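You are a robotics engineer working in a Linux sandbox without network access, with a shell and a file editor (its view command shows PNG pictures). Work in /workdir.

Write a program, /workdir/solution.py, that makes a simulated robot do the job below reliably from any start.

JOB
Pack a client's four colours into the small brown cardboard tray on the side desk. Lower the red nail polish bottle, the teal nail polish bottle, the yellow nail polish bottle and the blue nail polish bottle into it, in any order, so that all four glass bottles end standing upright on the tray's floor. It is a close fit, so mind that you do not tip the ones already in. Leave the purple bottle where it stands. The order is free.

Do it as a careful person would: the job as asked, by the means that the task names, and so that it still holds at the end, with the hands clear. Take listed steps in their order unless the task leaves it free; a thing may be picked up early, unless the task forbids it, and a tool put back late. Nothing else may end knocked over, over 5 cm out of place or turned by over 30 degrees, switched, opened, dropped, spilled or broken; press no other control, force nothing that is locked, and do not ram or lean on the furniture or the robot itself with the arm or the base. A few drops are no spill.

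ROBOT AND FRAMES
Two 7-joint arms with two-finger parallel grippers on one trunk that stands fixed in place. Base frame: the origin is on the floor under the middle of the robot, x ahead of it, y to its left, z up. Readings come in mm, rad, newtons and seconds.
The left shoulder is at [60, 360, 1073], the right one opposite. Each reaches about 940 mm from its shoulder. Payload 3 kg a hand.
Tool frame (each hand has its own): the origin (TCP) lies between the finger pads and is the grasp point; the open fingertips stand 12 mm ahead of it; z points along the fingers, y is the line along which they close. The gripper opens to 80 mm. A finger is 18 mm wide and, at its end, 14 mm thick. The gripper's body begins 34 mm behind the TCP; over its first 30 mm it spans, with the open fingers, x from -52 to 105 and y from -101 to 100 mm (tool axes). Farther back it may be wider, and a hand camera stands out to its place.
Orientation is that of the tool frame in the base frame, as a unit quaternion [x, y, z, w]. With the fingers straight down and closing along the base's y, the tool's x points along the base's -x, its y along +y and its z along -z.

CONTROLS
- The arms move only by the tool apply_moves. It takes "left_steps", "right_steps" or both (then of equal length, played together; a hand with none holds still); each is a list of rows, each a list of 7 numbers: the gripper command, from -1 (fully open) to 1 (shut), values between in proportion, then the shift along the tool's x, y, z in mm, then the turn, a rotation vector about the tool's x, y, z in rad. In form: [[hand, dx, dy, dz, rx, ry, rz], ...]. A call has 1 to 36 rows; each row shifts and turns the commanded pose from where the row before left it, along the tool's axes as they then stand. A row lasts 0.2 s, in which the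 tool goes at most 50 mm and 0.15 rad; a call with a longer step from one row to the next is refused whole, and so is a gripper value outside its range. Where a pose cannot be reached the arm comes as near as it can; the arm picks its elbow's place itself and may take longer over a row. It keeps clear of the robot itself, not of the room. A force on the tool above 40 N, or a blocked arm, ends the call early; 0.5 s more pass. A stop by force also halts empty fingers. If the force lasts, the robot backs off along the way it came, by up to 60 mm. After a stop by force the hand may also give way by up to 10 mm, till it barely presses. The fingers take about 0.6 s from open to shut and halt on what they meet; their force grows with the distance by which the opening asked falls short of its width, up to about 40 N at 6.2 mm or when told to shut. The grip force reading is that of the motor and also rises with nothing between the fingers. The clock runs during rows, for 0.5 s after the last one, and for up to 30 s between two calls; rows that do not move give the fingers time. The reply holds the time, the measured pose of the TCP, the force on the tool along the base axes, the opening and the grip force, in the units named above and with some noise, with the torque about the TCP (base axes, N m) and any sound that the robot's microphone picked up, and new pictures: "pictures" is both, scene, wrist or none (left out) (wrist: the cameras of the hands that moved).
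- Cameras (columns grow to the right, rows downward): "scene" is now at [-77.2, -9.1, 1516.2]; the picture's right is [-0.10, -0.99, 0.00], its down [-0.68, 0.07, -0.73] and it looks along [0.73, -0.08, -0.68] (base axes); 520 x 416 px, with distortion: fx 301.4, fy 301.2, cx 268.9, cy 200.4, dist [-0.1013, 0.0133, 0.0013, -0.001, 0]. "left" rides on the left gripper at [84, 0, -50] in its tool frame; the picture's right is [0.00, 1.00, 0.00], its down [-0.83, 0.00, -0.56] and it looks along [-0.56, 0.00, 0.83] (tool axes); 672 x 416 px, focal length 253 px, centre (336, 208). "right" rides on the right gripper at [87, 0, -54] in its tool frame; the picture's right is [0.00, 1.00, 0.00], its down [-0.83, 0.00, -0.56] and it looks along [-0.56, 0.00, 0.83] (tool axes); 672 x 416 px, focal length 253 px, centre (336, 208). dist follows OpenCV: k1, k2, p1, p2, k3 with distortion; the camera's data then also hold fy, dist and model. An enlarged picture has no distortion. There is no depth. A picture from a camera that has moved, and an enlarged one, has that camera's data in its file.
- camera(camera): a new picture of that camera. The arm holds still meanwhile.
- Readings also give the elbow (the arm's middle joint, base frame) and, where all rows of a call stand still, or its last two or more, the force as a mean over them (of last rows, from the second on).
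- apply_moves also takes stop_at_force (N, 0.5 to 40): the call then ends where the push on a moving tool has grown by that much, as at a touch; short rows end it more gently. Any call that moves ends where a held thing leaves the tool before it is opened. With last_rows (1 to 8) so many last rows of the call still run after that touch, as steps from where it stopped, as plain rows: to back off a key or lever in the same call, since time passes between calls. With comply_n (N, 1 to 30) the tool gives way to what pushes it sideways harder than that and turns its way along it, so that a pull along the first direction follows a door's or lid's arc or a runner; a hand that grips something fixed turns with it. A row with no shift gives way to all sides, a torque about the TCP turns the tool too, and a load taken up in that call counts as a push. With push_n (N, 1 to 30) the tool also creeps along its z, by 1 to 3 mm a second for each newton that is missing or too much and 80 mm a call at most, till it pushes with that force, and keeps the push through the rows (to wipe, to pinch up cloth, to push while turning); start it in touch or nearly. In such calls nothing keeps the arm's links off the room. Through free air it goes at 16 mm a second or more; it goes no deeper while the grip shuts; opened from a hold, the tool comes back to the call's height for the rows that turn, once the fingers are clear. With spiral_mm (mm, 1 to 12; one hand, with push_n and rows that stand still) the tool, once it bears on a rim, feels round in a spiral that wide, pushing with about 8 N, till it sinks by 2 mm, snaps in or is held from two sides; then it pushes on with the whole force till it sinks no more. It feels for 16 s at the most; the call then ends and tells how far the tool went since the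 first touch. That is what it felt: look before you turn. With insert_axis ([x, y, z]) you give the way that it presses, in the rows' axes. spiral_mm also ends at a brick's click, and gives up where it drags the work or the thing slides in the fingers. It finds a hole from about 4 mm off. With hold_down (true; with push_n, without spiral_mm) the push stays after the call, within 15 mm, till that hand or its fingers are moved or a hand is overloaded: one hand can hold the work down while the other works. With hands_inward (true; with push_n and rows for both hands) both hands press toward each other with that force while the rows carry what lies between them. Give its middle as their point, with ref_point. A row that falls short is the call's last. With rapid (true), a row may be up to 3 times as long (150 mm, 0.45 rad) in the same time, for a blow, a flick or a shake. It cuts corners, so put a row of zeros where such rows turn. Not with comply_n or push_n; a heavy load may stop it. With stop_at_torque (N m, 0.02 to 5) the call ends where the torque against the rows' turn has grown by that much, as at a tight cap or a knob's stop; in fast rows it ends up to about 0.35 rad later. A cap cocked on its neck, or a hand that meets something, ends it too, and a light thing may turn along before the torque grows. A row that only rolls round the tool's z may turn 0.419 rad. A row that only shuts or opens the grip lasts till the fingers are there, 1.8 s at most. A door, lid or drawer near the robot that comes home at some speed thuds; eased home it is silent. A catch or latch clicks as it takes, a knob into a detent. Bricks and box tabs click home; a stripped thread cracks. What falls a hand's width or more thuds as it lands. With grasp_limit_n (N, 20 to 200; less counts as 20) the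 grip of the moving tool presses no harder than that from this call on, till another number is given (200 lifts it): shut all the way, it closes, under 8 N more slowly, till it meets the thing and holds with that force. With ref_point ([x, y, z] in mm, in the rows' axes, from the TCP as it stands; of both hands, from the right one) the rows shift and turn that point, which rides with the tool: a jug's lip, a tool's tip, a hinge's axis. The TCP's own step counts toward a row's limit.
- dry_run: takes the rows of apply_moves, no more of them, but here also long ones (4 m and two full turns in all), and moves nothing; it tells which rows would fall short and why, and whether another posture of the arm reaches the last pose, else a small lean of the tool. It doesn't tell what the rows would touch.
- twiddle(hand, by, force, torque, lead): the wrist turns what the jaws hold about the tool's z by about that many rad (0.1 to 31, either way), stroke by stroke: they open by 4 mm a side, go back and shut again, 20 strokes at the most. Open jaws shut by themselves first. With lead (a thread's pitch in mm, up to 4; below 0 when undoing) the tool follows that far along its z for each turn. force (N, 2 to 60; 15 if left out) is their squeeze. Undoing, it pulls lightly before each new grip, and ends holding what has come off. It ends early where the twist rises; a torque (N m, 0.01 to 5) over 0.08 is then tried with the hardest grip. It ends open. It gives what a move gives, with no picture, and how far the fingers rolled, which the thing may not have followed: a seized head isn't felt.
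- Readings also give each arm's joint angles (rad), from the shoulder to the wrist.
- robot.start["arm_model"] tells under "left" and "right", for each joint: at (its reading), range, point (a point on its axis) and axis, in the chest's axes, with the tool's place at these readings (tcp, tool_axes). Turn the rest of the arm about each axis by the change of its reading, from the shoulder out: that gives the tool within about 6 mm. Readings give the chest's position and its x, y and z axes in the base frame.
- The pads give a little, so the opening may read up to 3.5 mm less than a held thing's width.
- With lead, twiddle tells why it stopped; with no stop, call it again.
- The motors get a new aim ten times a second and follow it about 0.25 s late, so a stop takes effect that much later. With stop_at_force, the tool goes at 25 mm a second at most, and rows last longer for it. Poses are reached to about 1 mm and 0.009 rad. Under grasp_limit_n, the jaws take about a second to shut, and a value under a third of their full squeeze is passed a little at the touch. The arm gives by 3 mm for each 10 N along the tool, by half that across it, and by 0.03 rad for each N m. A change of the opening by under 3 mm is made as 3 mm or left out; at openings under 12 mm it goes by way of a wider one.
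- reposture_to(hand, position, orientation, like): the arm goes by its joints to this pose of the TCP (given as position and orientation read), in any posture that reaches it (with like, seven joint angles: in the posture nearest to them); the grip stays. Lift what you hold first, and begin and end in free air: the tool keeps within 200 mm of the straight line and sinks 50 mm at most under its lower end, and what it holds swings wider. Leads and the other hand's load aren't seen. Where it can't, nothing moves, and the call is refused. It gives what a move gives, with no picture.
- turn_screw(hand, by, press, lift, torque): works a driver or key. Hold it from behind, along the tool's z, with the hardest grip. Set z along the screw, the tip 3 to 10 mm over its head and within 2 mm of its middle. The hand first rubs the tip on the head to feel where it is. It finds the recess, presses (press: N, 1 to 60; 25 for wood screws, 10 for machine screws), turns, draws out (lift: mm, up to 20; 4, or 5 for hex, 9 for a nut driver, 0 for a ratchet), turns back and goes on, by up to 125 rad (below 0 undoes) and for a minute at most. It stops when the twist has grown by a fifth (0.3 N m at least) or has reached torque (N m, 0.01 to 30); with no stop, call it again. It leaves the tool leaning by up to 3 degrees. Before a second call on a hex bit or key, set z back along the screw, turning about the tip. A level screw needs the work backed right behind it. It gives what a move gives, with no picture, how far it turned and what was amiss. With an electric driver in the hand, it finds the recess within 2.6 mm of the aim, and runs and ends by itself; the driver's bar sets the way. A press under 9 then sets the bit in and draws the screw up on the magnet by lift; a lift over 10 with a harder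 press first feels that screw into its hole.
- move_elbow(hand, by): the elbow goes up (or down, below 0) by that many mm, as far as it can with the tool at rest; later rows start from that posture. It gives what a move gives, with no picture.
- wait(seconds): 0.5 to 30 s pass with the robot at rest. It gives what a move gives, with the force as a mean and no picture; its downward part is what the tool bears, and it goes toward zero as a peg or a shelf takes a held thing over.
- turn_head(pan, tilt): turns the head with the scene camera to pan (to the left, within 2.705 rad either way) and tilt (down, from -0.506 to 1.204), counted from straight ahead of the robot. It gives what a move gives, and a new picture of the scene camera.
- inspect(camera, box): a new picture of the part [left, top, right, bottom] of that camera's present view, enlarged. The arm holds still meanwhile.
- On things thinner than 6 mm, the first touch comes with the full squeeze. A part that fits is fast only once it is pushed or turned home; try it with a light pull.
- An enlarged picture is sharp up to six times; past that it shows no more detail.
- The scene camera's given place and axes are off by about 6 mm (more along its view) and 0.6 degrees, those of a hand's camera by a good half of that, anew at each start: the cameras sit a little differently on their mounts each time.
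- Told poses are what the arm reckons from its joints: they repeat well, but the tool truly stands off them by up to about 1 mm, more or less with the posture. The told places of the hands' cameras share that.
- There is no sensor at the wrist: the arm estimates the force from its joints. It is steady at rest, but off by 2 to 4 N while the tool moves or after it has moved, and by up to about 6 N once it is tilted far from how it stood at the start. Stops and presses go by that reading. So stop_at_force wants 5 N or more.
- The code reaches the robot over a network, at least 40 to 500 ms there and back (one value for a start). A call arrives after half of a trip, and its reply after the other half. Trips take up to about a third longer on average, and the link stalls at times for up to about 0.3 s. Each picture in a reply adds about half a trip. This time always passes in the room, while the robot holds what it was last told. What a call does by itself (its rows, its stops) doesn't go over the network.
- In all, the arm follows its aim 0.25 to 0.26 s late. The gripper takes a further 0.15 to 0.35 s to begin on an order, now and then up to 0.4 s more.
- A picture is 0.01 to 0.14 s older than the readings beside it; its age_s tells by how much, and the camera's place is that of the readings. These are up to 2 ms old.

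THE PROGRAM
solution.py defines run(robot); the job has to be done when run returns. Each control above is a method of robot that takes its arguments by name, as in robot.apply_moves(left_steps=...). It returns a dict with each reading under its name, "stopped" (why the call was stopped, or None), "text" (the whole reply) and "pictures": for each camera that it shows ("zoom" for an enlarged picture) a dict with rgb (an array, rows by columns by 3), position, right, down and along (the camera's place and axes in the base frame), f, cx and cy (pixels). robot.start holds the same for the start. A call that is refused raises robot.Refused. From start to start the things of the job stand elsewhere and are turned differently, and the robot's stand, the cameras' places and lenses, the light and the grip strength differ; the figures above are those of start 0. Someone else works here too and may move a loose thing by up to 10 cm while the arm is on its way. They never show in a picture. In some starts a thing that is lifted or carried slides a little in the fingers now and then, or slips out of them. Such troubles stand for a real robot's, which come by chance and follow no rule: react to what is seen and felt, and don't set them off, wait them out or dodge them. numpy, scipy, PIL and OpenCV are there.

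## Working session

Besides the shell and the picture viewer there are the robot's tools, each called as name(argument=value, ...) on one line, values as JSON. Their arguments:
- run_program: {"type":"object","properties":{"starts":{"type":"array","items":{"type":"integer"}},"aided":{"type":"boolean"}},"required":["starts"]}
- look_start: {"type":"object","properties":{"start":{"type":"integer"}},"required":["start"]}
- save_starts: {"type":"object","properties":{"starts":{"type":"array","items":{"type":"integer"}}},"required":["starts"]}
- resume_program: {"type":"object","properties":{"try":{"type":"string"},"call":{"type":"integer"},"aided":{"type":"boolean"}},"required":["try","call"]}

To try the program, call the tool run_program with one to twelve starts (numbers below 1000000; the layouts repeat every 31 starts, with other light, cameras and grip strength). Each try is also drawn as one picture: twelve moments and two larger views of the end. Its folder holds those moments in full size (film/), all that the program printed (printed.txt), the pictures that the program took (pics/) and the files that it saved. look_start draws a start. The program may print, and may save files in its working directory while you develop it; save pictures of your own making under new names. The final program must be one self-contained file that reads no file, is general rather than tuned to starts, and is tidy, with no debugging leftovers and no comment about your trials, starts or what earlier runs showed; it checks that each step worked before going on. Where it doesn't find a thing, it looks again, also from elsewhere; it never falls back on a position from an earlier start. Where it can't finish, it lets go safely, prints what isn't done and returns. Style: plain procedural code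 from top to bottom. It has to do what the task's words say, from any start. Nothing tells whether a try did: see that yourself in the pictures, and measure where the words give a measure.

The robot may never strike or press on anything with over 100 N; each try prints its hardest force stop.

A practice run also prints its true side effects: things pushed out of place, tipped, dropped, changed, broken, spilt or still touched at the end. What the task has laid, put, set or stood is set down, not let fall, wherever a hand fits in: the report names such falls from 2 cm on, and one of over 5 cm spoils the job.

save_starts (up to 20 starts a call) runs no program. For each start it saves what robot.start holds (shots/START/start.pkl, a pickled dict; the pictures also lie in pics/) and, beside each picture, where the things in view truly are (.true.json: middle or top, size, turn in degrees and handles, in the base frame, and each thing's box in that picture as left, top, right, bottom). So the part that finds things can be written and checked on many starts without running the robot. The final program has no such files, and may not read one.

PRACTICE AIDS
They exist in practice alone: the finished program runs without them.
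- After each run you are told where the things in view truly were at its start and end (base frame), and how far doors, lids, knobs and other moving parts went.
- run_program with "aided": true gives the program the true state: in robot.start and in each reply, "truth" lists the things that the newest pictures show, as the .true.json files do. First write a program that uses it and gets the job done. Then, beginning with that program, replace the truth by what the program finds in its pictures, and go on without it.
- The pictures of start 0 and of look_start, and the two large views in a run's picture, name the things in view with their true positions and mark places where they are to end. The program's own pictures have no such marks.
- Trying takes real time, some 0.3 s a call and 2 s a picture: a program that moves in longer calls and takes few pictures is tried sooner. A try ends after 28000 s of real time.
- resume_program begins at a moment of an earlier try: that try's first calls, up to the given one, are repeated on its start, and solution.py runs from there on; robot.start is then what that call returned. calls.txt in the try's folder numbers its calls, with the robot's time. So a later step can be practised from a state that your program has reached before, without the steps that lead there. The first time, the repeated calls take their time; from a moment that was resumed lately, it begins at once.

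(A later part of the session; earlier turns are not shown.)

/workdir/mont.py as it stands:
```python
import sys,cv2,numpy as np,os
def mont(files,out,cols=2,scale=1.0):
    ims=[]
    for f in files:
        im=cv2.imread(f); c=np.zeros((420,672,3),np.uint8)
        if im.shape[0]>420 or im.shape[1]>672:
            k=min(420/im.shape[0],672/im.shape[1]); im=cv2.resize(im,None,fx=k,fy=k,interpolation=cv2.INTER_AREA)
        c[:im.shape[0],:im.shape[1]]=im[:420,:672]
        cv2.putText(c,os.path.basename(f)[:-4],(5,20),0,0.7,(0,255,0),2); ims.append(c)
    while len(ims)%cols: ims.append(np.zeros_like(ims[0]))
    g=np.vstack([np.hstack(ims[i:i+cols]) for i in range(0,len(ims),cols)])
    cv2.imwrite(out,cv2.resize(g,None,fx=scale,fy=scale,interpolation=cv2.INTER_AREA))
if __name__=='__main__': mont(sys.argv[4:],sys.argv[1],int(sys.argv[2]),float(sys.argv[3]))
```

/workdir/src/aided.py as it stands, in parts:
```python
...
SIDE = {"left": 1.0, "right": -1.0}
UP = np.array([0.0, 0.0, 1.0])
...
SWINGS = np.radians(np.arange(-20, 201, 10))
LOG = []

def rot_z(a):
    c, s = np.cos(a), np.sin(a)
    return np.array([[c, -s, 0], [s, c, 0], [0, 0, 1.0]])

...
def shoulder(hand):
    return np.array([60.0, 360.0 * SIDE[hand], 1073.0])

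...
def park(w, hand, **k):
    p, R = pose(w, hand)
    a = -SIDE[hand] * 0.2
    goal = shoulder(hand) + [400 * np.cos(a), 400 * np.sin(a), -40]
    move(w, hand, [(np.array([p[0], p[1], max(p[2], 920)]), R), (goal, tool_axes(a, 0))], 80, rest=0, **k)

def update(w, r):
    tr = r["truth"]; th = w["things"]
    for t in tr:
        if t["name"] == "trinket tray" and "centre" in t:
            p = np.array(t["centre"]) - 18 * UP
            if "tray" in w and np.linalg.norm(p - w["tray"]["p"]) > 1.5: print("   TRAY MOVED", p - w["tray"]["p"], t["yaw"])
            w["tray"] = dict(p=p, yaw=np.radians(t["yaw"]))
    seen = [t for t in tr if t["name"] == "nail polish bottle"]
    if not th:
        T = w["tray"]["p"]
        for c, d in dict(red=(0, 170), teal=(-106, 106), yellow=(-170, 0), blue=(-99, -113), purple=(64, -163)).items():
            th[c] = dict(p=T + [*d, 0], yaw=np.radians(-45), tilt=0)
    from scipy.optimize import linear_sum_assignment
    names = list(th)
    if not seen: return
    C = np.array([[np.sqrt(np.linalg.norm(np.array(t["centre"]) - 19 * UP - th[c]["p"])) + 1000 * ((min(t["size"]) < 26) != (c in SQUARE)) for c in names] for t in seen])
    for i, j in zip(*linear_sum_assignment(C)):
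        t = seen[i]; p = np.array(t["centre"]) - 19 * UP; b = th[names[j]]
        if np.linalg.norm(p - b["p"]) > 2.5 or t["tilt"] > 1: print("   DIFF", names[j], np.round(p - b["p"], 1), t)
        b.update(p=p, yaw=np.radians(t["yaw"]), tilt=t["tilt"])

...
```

run_program(starts=[0,2,3,8], aided=true)

```text
start 0: the program ran to its end; ended at 80 s after 38 calls; force stops 0; side effects: none; picture: runs/005_start0/film.png
truly, at the start (base frame, mm): nail polish bottle middle [775.0, 31.0, 789.0], turned -45.0 degrees; trinket tray top [775.0, -139.0, 773.0], turned -47.0 degrees; nail polish bottle middle [669.0, -33.0, 789.0], turned -45.0 degrees; nail polish bottle middle [605.0, -139.0, 789.0], turned -45.0 degrees; nail polish bottle middle [676.0, -252.0, 789.0], turned -45.0 degrees; nail polish bottle cap middle [669.0, -33.0, 826.0], turned -45.0 degrees; nail polish bottle cap middle [775.0, 31.0, 826.0], turned -45.0 degrees; nail polish bottle cap middle [605.0, -139.0, 826.0], turned -45.0 degrees; nail polish bottle cap middle [676.0, -252.0, 826.0], turned -45.0 degrees; trinket tray middle [775.0, -139.0, 788.0], turned -45.0 degrees; nail polish bottle cap middle [839.0, -301.0, 826.0], turned -45.0 degrees; nail polish bottle middle [839.0, -301.0, 789.0], turned -45.0 degrees
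truly, at the end (base frame, mm): nail polish bottle middle [773.0, -105.0, 792.0], turned -65.0 degrees; trinket tray top [775.0, -139.0, 773.0], turned -47.0 degrees; nail polish bottle middle [808.0, -143.0, 792.0], turned -48.0 degrees; nail polish bottle middle [743.0, -135.0, 792.0], turned -49.0 degrees; nail polish bottle middle [780.0, -172.0, 792.0], turned -50.0 degrees; nail polish bottle cap middle [743.0, -135.0, 829.0], turned -49.0 degrees; nail polish bottle cap middle [780.0, -172.0, 829.0], turned -50.0 degrees; nail art chest first left drawer middle [424.0, -667.0, 907.0], slid to 0.0 (shut 0.0, open 92.0); nail polish bottle cap middle [773.0, -105.0, 829.0], turned -65.0 degrees; nail art chest second left drawer middle [424.0, -667.0, 858.0], slid to 0.0 (shut 0.0, open 92.0); nail polish bottle cap middle [808.0, -143.0, 829.0], turned -48.0 degrees; trinket tray middle [775.0, -139.0, 788.0], turned -45.0 degrees; nail polish bottle cap middle [839.0, -301.0, 826.0], turned -45.0 degrees; nail art chest third left drawer middle [424.0, -667.0, 809.0], slid to 0.0 (shut 0.0, open 92.0)
truly, parts that move: nail art chest first left drawer slides from 0 (shut) to 92 (open) mm: 0 at the start, 0 to 0 on the way, 0 at the end; nail art chest second left drawer slides from 0 (shut) to 92 (open) mm: 0 at the start, 0 to 0 on the way, 0 at the end; nail art chest third left drawer slides from 0 (shut) to 92 (open) mm: 0 at the start, 0 to 0 on the way, 0 at the end
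 F [0.8, -0.9, 1.0] q [ 0.6  0.9 -0.2  1.5  0.2  0.6 -3.1] None 
  t=45.5 right err [0.  0.9 0.6] 0.005 gap 25.8 F [-0.7, -1.1, -0.7] q [ 0.6  0.7 -0.3  1.5  0.2  0.7 -3.1] None 
plan 0.6 {'colour': 'yellow', 'slot': 3, 'hand': 'right', 'tilt': 8, 'pick': 22, 'place': 18}
  t=47.6 right err [-0.1  0.3 -0.3] 0.003 gap 39.9 F [0.5, -0.5, -1.1] q [ 0.7  0.3 -0.3  2.2  0.2  0.5 -3.3] None 
  t=49.4 right err [ 0.7 -0.6 -0.5] 0.002 gap 39.9 F [-0.2, -0.7, -0.7] q [ 0.6  0.5 -0.2  2.2  0.2  0.4 -3.3] None 
  t=50.9 right err [-0.3  0.7 -0.5] 0.002 gap 16.2 F [0.0, -1.0, -0.8] q [ 0.6  0.5 -0.2  2.2  0.2  0.4 -3.3] None 
  t=52.4 right err [-0.1 -0.2  1.1] 0.007 gap 16.2 F [0.2, -0.5, -0.4] q [ 0.6  0.4 -0.3  2.2  0.2  0.5 -3.3] None 
  t=54.6 right err [-0.4  0.1 -0.9] 0.005 gap 15.9 F [0.8, 0.4, -0.5] q [ 0.5  0.7 -0.2  1.6  0.2  0.7 -3.3] None 
  t=57.6 right err [ 0.4 -0.2  3.2] 0.009 gap 15.9 F [-0.1, -0.7, 4.2] q [ 0.5  0.8 -0.2  1.6  0.2  0.6 -3.3] None 
  t=59.3 right err [-0.9  0.4 -2.9] 0.006 gap 26.1 F [0.2, -0.3, -0.4] q [ 0.5  0.8 -0.2  1.6  0.2  0.6 -3.3] None 
  t=61.2 right err [ 0.2 -0.2  0.1] 0.005 gap 26.1 F [1.3, -0.3, -0.8] q [ 0.5  0.6 -0.2  1.6  0.2  0.7 -3.2] None 
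plan 0.6 {'colour': 'blue', 'slot': 1, 'hand': 'right', 'tilt': 8, 'pick': 10, 'place': 5}
  t=63.0 right err [ 0.2  0.  -0.4] 0.006 gap 39.9 F [1.0, -0.7, 0.6] q [ 0.4  0.4 -0.3  2.   0.2  0.6 -3.3] None 
  t=64.8 right err [ 0.1 -0.2  0.2] 0.004 gap 39.9 F [-0.4, 0.8, -0.2] q [ 0.4  0.6 -0.2  2.   0.3  0.4 -3.3] None 
  t=66.3 right err [0.4 0.7 0.1] 0.006 gap 16.2 F [-0.1, 1.3, -0.5] q [ 0.4  0.6 -0.2  2.   0.3  0.4 -3.3] None 
  t=67.8 right err [-0.1 -0.6 -0.3] 0.007 gap 16.2 F [0.8, 0.4, -0.4] q [ 0.4  0.5 -0.3  2.   0.2  0.5 -3.3] None 
  t=70.0 right err [-0.5 -0.8 -0.4] 0.007 gap 16.2 F [0.8, -0.6, -0.4] q [ 0.5  0.8 -0.3  1.5  0.2  0.8 -3.1] None 
  t=72.8 right err [0.9 0.6 2.4] 0.003 gap 16.2 F [-0.7, -1.0, 4.5] q [ 0.5  0.9 -0.3  1.5  0.3  0.7 -3.1] None 
  t=74.1 right err [ 0.   0.2 -2.4] 0.003 gap 26.1 F [0.5, -0.7, 0.1] q [ 0.5  0.9 -0.3  1.5  0.3  0.7 -3.1] None 
  t=76.0 right err [-0.4 -0.1  0.1] 0.002 gap 26.1 F [-0.2, -0.7, -1.0] q [ 0.5  0.7 -0.3  1.5  0.2  0.8 -3.1] None 
  t=79.7 right err [ 0.7 -1.4 -0.8] 0.008 gap 80.1 F [0.8, 0.0, 0.5] q [ 0.6 -0.4 -0.4  2.6 -0.2  1.  -3. ] None 
END {'red': ([-25.0, 23.0, 3.0], 0), 'teal': ([26.0, 21.0, 3.0], 0), 'yellow': ([-25.0, -20.0, 3.0], 0), 'blue': ([27.0, -20.0, 3.0], 0), 'purple': ([160.0, -69.0, 0.0], 0)}

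start 2: the program crashed; ended at 12 s after 2 calls; force stops 0; side effects: none; picture: runs/005_start2/film.png
truly, at the start (base frame, mm): nail polish bottle middle [827.0, 233.0, 789.0], turned -45.0 degrees; trinket tray top [827.0, 64.0, 773.0], turned -47.0 degrees; nail polish bottle middle [721.0, 170.0, 789.0], turned -45.0 degrees; nail polish bottle middle [658.0, 64.0, 789.0], turned -45.0 degrees; nail polish bottle middle [728.0, -49.0, 789.0], turned -45.0 degrees; nail polish bottle cap middle [728.0, -49.0, 826.0], turned -45.0 degrees; nail polish bottle cap middle [658.0, 64.0, 826.0], turned -45.0 degrees; nail polish bottle cap middle [721.0, 170.0, 826.0], turned -45.0 degrees; nail polish bottle cap middle [891.0, -99.0, 826.0], turned -45.0 degrees; nail polish bottle cap middle [827.0, 233.0, 826.0], turned -45.0 degrees; nail polish bottle middle [891.0, -99.0, 789.0], turned -45.0 degrees; trinket tray middle [827.0, 64.0, 788.0], turned -45.0 degrees
truly, at the end (base frame, mm): nail polish bottle middle [827.0, 233.0, 789.0], turned -45.0 degrees; trinket tray top [827.0, 64.0, 773.0], turned -47.0 degrees; nail polish bottle middle [721.0, 170.0, 789.0], turned -45.0 degrees; nail polish bottle middle [658.0, 64.0, 789.0], turned -45.0 degrees; nail polish bottle middle [728.0, -49.0, 789.0], turned -45.0 degrees; nail polish bottle cap middle [721.0, 170.0, 826.0], turned -45.0 degrees; nail polish bottle cap middle [658.0, 64.0, 826.0], turned -45.0 degrees; nail art chest first left drawer middle [424.0, -667.0, 907.0], slid to 0.0 (shut 0.0, open 92.0); nail polish bottle cap middle [728.0, -49.0, 826.0], turned -45.0 degrees; nail art chest second left drawer middle [424.0, -667.0, 858.0], slid to 0.0 (shut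 0.0, open 92.0); nail polish bottle cap middle [827.0, 233.0, 826.0], turned -45.0 degrees; nail art chest third left drawer middle [424.0, -667.0, 809.0], slid to 0.0 (shut 0.0, open 92.0)
truly, parts that move: nail art chest first left drawer slides from 0 (shut) to 92 (open) mm: 0 at the start, 0 to 0 on the way, 0 at the end; nail art chest second left drawer slides from 0 (shut) to 92 (open) mm: 0 at the start, 0 to 0 on the way, 0 at the end; nail art chest third left drawer slides from 0 (shut) to 92 (open) mm: 0 at the start, 0 to 0 on the way, 0 at the end
  t=5.8 left err [0.3 0.5 0.2] 0.006 gap 80.0 F [0.6, 1.8, 1.4] q [ 0.4 -0.4 -0.2  2.6 -0.1  1.  -3.1] None 
  t=11.5 right err [-0.1  0.3  0.2] 0.004 gap 80.0 F [2.0, -1.0, -0.8] q [ 0.5 -0.4 -0.3  2.6 -0.1  1.  -3. ] None 
Traceback (most recent call last):
  File "solution.py", line 179, in run
    park(w, "left"); park(w, "right", pictures="both"); update(w, w["reply"])
                                                        ~~~~~~^^^^^^^^^^^^^^^
  File "solution.py", line 164, in update
    T = w["tray"]["p"]
        ~^^^^^^^^
KeyError: 'tray'

start 3: the program ran to its end; ended at 103 s after 39 calls; force stops 0; side effects: none; picture: runs/005_start3/film.png
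truly, at the start (base frame, mm): nail polish bottle middle [653.0, 153.0, 789.0], turned -45.0 degrees; trinket tray top [653.0, -17.0, 773.0], turned -47.0 degrees; nail polish bottle middle [547.0, 89.0, 789.0], turned -45.0 degrees; nail polish bottle middle [484.0, -17.0, 789.0], turned -45.0 degrees; nail polish bottle middle [554.0, -130.0, 789.0], turned -45.0 degrees; nail polish bottle cap middle [554.0, -130.0, 826.0], turned -45.0 degrees; nail polish bottle cap middle [653.0, 153.0, 826.0], turned -45.0 degrees; nail polish bottle cap middle [484.0, -17.0, 826.0], turned -45.0 degrees; nail polish bottle cap middle [547.0, 89.0, 826.0], turned -45.0 degrees; nail polish bottle cap middle [717.0, -180.0, 826.0], turned -45.0 degrees; nail polish bottle middle [717.0, -180.0, 789.0], turned -45.0 degrees; trinket tray middle [653.0, -17.0, 788.0], turned -45.0 degrees
truly, at the end (base frame, mm): nail polish bottle middle [649.0, 16.0, 792.0], turned -53.0 degrees; nail polish bottle middle [686.0, -21.0, 792.0], turned -47.0 degrees; nail polish bottle middle [620.0, -13.0, 792.0], turned -42.0 degrees; nail polish bottle middle [656.0, -50.0, 792.0], turned 6.0 degrees; nail polish bottle cap middle [717.0, -180.0, 826.0], turned -45.0 degrees; nail polish bottle cap middle [656.0, -50.0, 829.0], turned 6.0 degrees; nail polish bottle middle [717.0, -180.0, 789.0], turned -45.0 degrees; nail polish bottle cap middle [620.0, -13.0, 829.0], turned -42.0 degrees; nail polish bottle cap middle [649.0, 16.0, 829.0], turned -53.0 degrees; nail polish bottle cap middle [686.0, -21.0, 829.0], turned -47.0 degrees; nail art chest first left drawer middle [424.0, -667.0, 907.0], slid to 0.0 (shut 0.0, open 92.0); trinket tray middle [653.0, -17.0, 788.0], turned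 -45.0 degrees; nail art chest second left drawer middle [424.0, -667.0, 858.0], slid to 0.0 (shut 0.0, open 92.0); nail art chest third left drawer middle [424.0, -667.0, 809.0], slid to 0.0 (shut 0.0, open 92.0)
truly, parts that move: nail art chest first left drawer slides from 0 (shut) to 92 (open) mm: 0 at the start, 0 to 0 on the way, 0 at the end; nail art chest second left drawer slides from 0 (shut) to 92 (open) mm: 0 at the start, 0 to 0 on the way, 0 at the end; nail art chest third left drawer slides from 0 (shut) to 92 (open) mm: 0 at the start, 0 to 0 on the way, 0 at the end
0.2 F [-1.2, 1.5, -1.3] q [ 0.5  0.2 -0.   2.3  0.   0.5 -3.2] None 
  t=64.1 left err [ 1.3  0.1 -0.1] 0.007 gap 40.2 F [-0.9, 1.3, 0.1] q [ 0.5  0.4 -0.   2.3  0.   0.3 -3.1] None 
  t=66.1 left err [-0.5  0.3 -0.1] 0.001 gap 16.0 F [-3.2, 3.0, -0.2] q [ 0.5  0.4 -0.   2.3  0.   0.3 -3.2] None 
  t=68.0 left err [ 0.1 -0.2  0.3] 0.001 gap 16.0 F [-1.0, 0.5, -2.8] q [ 0.5  0.3 -0.   2.3  0.   0.4 -3.1] None 
  high carry
  t=71.9 left err [0.5 0.8 0.2] 0.008 gap 16.0 F [-1.6, 1.1, 0.9] q [ 0.6  0.7 -0.   1.6  0.   0.7 -3.1] None 
  t=75.3 left err [-0.1 -0.   2.6] 0.008 gap 16.0 F [1.1, 1.6, 2.9] q [ 0.6  0.8 -0.   1.6  0.   0.6 -3.1] None 
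  t=77.5 left err [ 0.  -0.1 -3.3] 0.006 gap 26.1 F [-2.1, 2.0, -0.1] q [ 0.5  0.8  0.   1.5  0.   0.7 -3.1] None 
  t=79.7 left err [-0.1  0.   0.5] 0.006 gap 26.1 F [-1.7, 0.7, -1.3] q [ 0.5  0.7  0.   1.6 -0.   0.8 -3.1] None 
plan 2.4 {'colour': 'blue', 'slot': 1, 'hand': 'left', 'tilt': 8, 'pick': -45, 'place': 6}
  t=82.1 left err [-0.9  0.1  0. ] 0.004 gap 40.2 F [-0.8, -0.1, -1.2] q [ 0.7  0.6  0.1  1.7 -0.1  0.7 -3.1] None 
  t=84.4 left err [ 0.4 -0.2 -0.3] 0.005 gap 40.2 F [-1.2, 2.6, -0.2] q [ 0.7  0.7  0.1  1.7 -0.1  0.6 -3.1] None 
  t=86.3 left err [ 0.3 -0.3 -0.3] 0.005 gap 16.4 F [-2.3, 1.9, -0.2] q [ 0.7  0.7  0.1  1.7 -0.1  0.6 -3.1] None 
  t=88.2 left err [-0.6  0.8  0.1] 0.008 gap 16.4 F [-1.5, -0.2, 0.5] q [ 0.7  0.6  0.1  1.7 -0.1  0.6 -3.1] None 
  t=91.2 left err [ 0.7 -0.1 -1. ] 0.007 gap 16.4 F [0.3, 0.5, -1.2] q [ 0.8  0.7 -0.2  1.6  0.   0.8 -2.4] None 
  t=94.6 left err [-0.4 -0.3  2.6] 0.008 gap 16.4 F [-2.7, 1.2, 1.7] q [ 0.7  0.8 -0.2  1.6  0.   0.7 -2.4] stopped in row 10 (left hand): the force on the tool changed by as much as was asked; the commanded pose now lies on the row's line, as far along as the tool got ["stopped in row 10 (left hand): the force on the tool changed by as much as was asked; the commanded pose now lies on the row's line, as far along as the tool got"]
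  t=96.3 left err [-0.1  0.1  0. ] 0.005 gap 26.5 F [0.0, 1.3, 1.1] q [ 0.7  0.8 -0.2  1.6  0.   0.7 -2.4] None 
  t=98.3 left err [ 0.   0.4 -0.1] 0.009 gap 26.5 F [-1.4, 1.4, -1.2] q [ 0.7  0.7 -0.1  1.6  0.   0.8 -2.4] None 
  t=102.0 left err [-0.7 -1.5  0.4] 0.004 gap 80.0 F [-0.9, 2.0, -1.2] q [ 0.5 -0.4 -0.3  2.6 -0.2  1.  -3. ] None 
END {'red': ([-26.0, 21.0, 3.0], 0), 'teal': ([26.0, 21.0, 3.0], 0), 'yellow': ([-26.0, -21.0, 3.0], 0), 'blue': ([25.0, -21.0, 3.0], 0), 'purple': ([161.0, -70.0, 0.0], 0)}

start 8: the program crashed; ended at 12 s after 2 calls; force stops 0; side effects: none; picture: runs/005_start8/film.png
truly, at the start (base frame, mm): nail polish bottle middle [827.0, -20.0, 789.0], turned -45.0 degrees; trinket tray top [827.0, -190.0, 773.0], turned -47.0 degrees; nail polish bottle middle [721.0, -84.0, 789.0], turned -45.0 degrees; nail polish bottle middle [657.0, -190.0, 789.0], turned -45.0 degrees; nail polish bottle middle [728.0, -303.0, 789.0], turned -45.0 degrees; nail polish bottle cap middle [657.0, -190.0, 826.0], turned -45.0 degrees; nail polish bottle cap middle [728.0, -303.0, 826.0], turned -45.0 degrees; nail art chest first left drawer middle [425.0, -666.0, 907.0], slid to 0.0 (shut 0.0, open 92.0); nail polish bottle cap middle [721.0, -84.0, 826.0], turned -45.0 degrees; star charm middle [420.0, -640.0, 847.0], turned -48.0 degrees; nail art chest second left drawer middle [425.0, -666.0, 858.0], slid to 0.0 (shut 0.0, open 92.0); nail polish bottle cap middle [827.0, -20.0, 826.0], turned -45.0 degrees; nail art chest third left drawer middle [425.0, -666.0, 809.0], slid to 0.0 (shut 0.0, open 92.0); nail art chest first centre drawer middle [355.0, -736.0, 907.0], slid to 0.0 (shut 0.0, open 92.0); nail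 art chest fourth left drawer middle [425.0, -666.0, 760.0], slid to -0.0 (shut 0.0, open 92.0)
truly, at the end (base frame, mm): nail polish bottle middle [827.0, -20.0, 789.0], turned -45.0 degrees; trinket tray top [827.0, -190.0, 773.0], turned -47.0 degrees; nail polish bottle middle [721.0, -84.0, 789.0], turned -45.0 degrees; nail polish bottle middle [657.0, -190.0, 789.0], turned -45.0 degrees; nail polish bottle middle [728.0, -303.0, 789.0], turned -45.0 degrees; nail polish bottle cap middle [657.0, -190.0, 826.0], turned -45.0 degrees; nail polish bottle cap middle [728.0, -303.0, 826.0], turned -45.0 degrees; nail polish bottle cap middle [721.0, -84.0, 826.0], turned -45.0 degrees; nail art chest first left drawer middle [425.0, -666.0, 907.0], slid to 0.0 (shut 0.0, open 92.0); nail art chest second left drawer middle [425.0, -666.0, 858.0], slid to 0.0 (shut 0.0, open 92.0); nail art chest third left drawer middle [425.0, -666.0, 809.0], slid to 0.0 (shut 0.0, open 92.0)
truly, parts that move: nail art chest first left drawer slides from 0 (shut) to 92 (open) mm: 0 at the start, 0 to 0 on the way, 0 at the end; nail art chest second left drawer slides from 0 (shut) to 92 (open) mm: 0 at the start, 0 to 0 on the way, 0 at the end; nail art chest third left drawer slides from 0 (shut) to 92 (open) mm: 0 at the start, 0 to 0 on the way, 0 at the end; nail art chest first centre drawer slides from 0 (shut) to 92 (open) mm: 0 at the start, 0 to 0 on the way, 0 at the end; nail art chest fourth left drawer slides from 0 (shut) to 92 (open) mm: -0 at the start, -0 to -0 on the way, -0 at the end
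  t=5.9 left err [ 0.1 -1.1 -0.6] 0.005 gap 80.0 F [2.2, -0.8, 1.4] q [ 0.6 -0.4 -0.3  2.6 -0.2  1.  -3. ] None 
  t=11.7 right err [ 0.4 -0.1  0.1] 0.009 gap 80.0 F [-1.1, -0.5, -0.2] q [ 0.6 -0.4 -0.4  2.6 -0.2  1.  -3. ] None 
Traceback (most recent call last):
  File "solution.py", line 179, in run
    park(w, "left"); park(w, "right", pictures="both"); update(w, w["reply"])
                                                        ~~~~~~^^^^^^^^^^^^^^^
  File "solution.py", line 164, in update
    T = w["tray"]["p"]
        ~^^^^^^^^
KeyError: 'tray'
```

```bash
cd /workdir/runs; ls 005_start0/pics | grep png | tr '\n' ' '; python3 ../mont.py ../v/m.png 2 1 005_start2/pics/002_scene.png 005_start8/pics/002_scene.png 005_start0/pics/003_scene.png 005_start0/pics/004_zoom.png 005_start3/pics/003_scene.png 005_start3/pics/039_zoom.png; grep -h "plan\|DIFF\|MOVED\|LOST" 005_start[03]/printed.txt | cut -c1-200
```

```text
000_left.png 000_right.png 000_scene.png 003_right.png 003_scene.png 004_scene.png 005_zoom.png 006_right.png 007_right.png 010_right.png 011_right.png 015_right.png 017_right.png 018_right.png 021_right.png 022_right.png 026_right.png 027_right.png 029_right.png 031_right.png 032_right.png 036_right.png 038_right.png 039_right.png 042_right.png 043_right.png 047_right.png 048_scene.png 049_zoom.png plan 6.0 {'colour': 'teal', 'slot': 0, 'hand': 'right', 'tilt': 8, 'pick': 28, 'place': 26}
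plan 3.7 {'colour': 'red', 'slot': 2, 'hand': 'right', 'tilt': 14, 'pick': 29, 'place': 10}
plan 0.6 {'colour': 'yellow', 'slot': 3, 'hand': 'right', 'tilt': 8, 'pick': 22, 'place': 18}
plan 0.6 {'colour': 'blue', 'slot': 1, 'hand': 'right', 'tilt': 8, 'pick': 10, 'place': 5}
plan 3.7 {'colour': 'red', 'slot': 2, 'hand': 'right', 'tilt': 8, 'pick': 41, 'place': 33}
plan 2.4 {'colour': 'yellow', 'slot': 3, 'hand': 'right', 'tilt': 8, 'pick': 39, 'place': 42}
plan 3.8 {'colour': 'teal', 'slot': 0, 'hand': 'left', 'tilt': 8, 'pick': -29, 'place': -31}
plan 2.4 {'colour': 'blue', 'slot': 1, 'hand': 'left', 'tilt': 8, 'pick': -45, 'place': 6}
[ WARN:0@0.010] global loadsave.cpp:275 findDecoder imread_('005_start2/pics/002_scene.png'): can't open/read file: check file path/integrity
Traceback (most recent call last):
  File "/workdir/runs/../mont.py", line 13, in <module>
    if __name__=='__main__': mont(sys.argv[4:],sys.argv[1],int(sys.argv[2]),float(sys.argv[3]))
                             ~~~~^^^^^^^^^^^^^^^^^^^^^^^^^^^^^^^^^^^^^^^^^^^^^^^^^^^^^^^^^^^^^^
  File "/workdir/runs/../mont.py", line 6, in mont
    if im.shape[0]>420 or im.shape[1]>672:
       ^^^^^^^^
AttributeError: 'NoneType' object has no attribute 'shape'
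```

View /workdir/v/m.png

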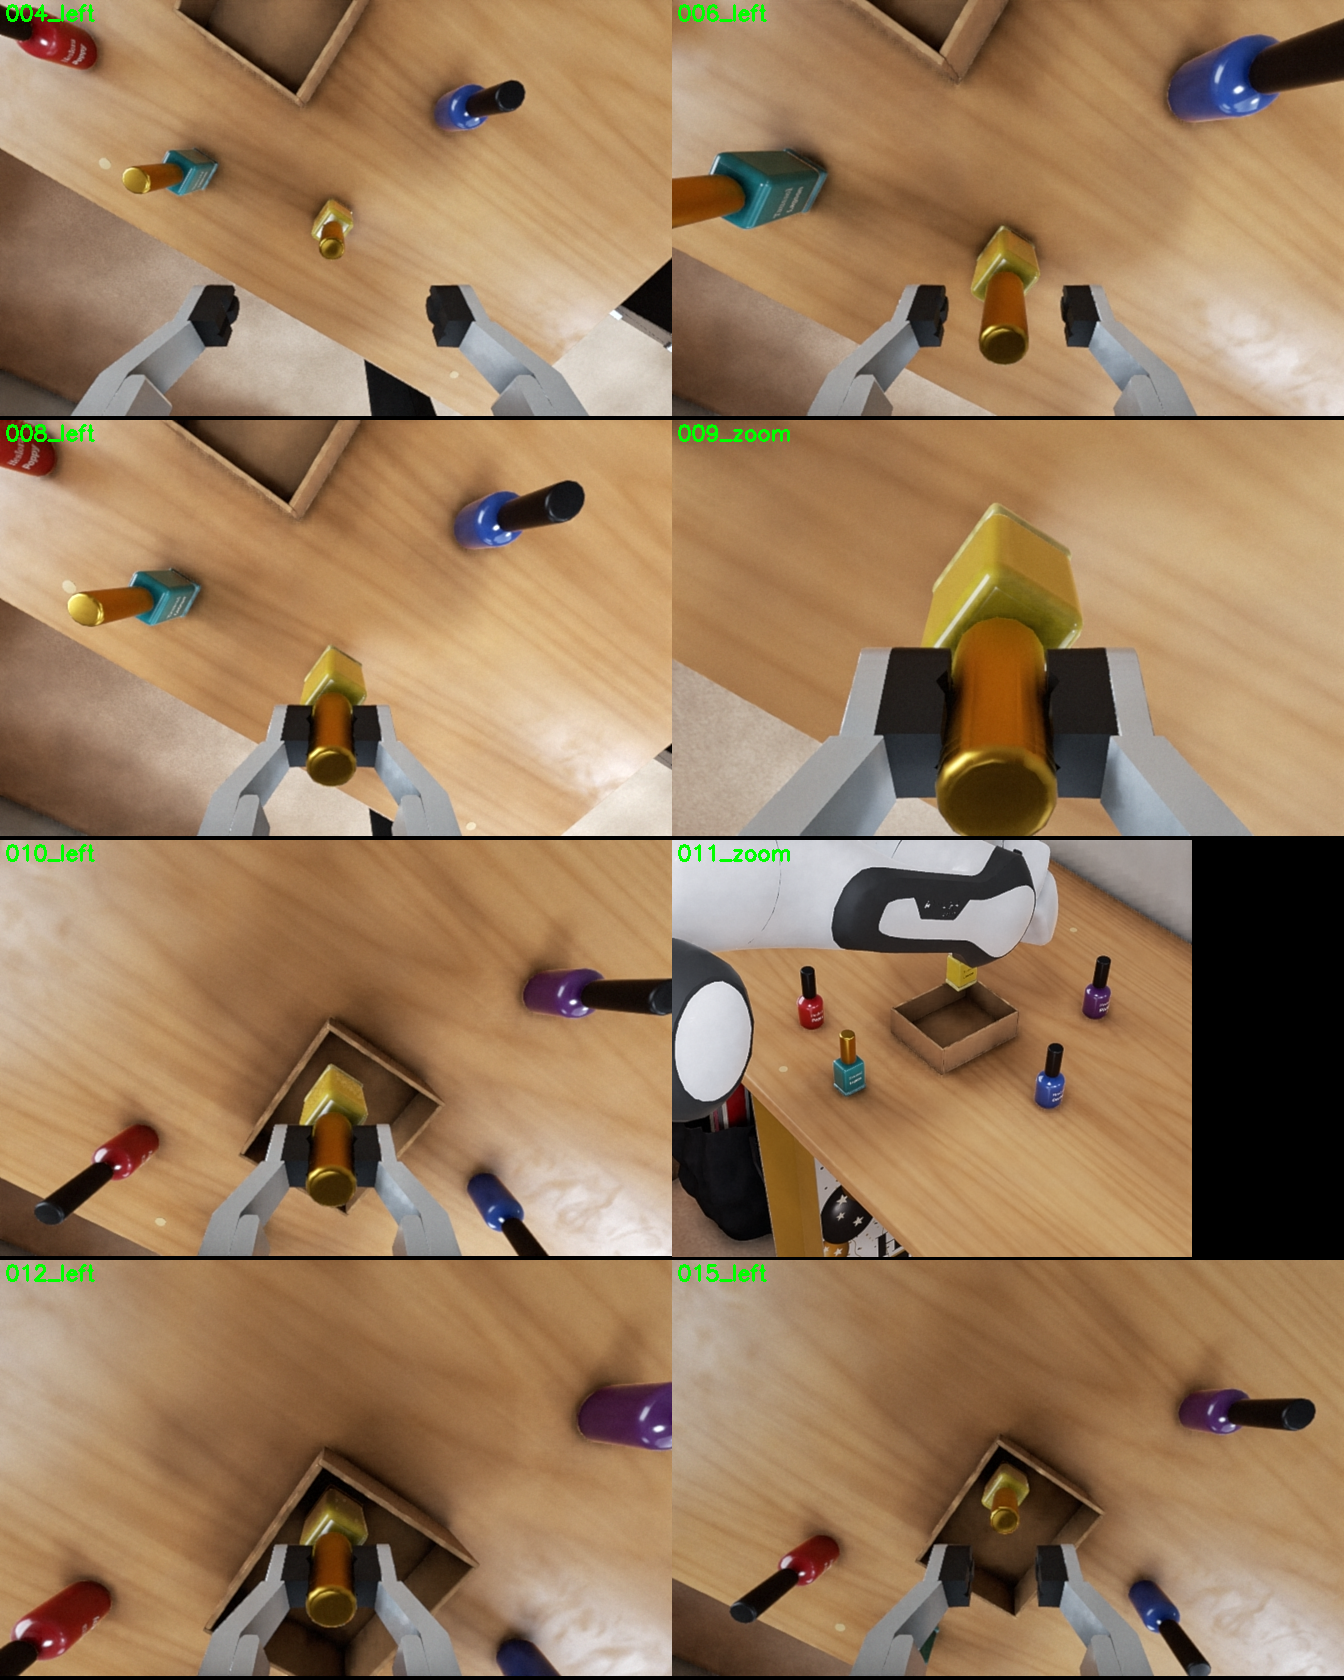

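```bash
cd /workdir/runs; rm ../v/m.png; python3 ../mont.py ../v/m.png 2 0.9 005_start2/pics/003_scene.png 005_start8/pics/003_scene.png 005_start0/pics/005_zoom.png 005_start0/pics/047_right.png && echo ok
```

```text
ok
```

View /workdir/v/m.png

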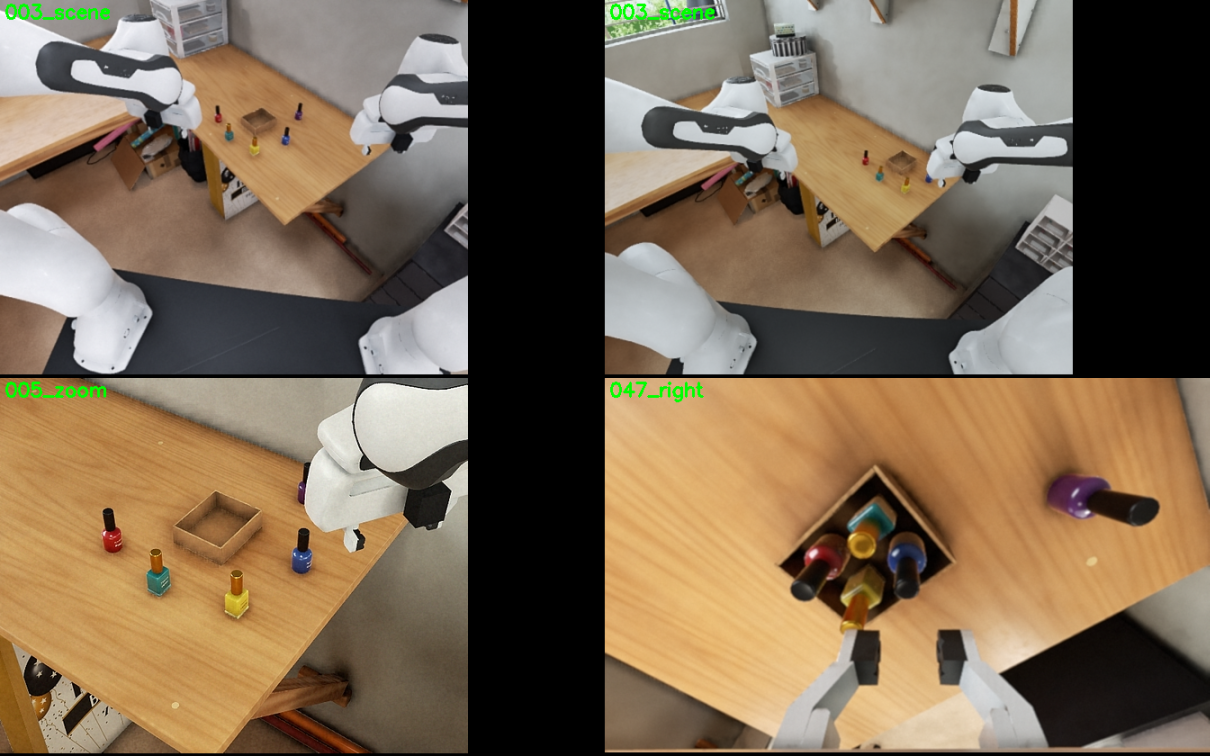

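```bash
cd /workdir; python3 - <<'E'
s=open('src/aided.py').read()
s=s.replace('''"trinket tray" and "centre" in t:
            p = np.array(t["centre"]) - 18 * UP''','''"trinket tray" and "top" in t:
            p = np.array(t["top"]) - 3 * UP''').replace('''dict(p=p, yaw=np.radians(t["yaw"]))
    seen''','''dict(p=p, yaw=np.radians(t["yaw"] + 2))
    seen''')
s=s.replace('''a = -SIDE[hand] * 0.2
    goal = shoulder(hand) + [400 * np.cos(a), 400 * np.sin(a), -40]''','''a = 0.0
    goal = shoulder(hand) + [340, 0, -60]''')
s=s.replace("LOG = []\n","""LOG = []
import builtins
def print(*a):
    builtins.print(*a, file=open("dbg.txt", "a"))
""")
open('src/aided.py','w').write(s)
E
cp src/aided.py solution.py
```

```text
(no output)
```

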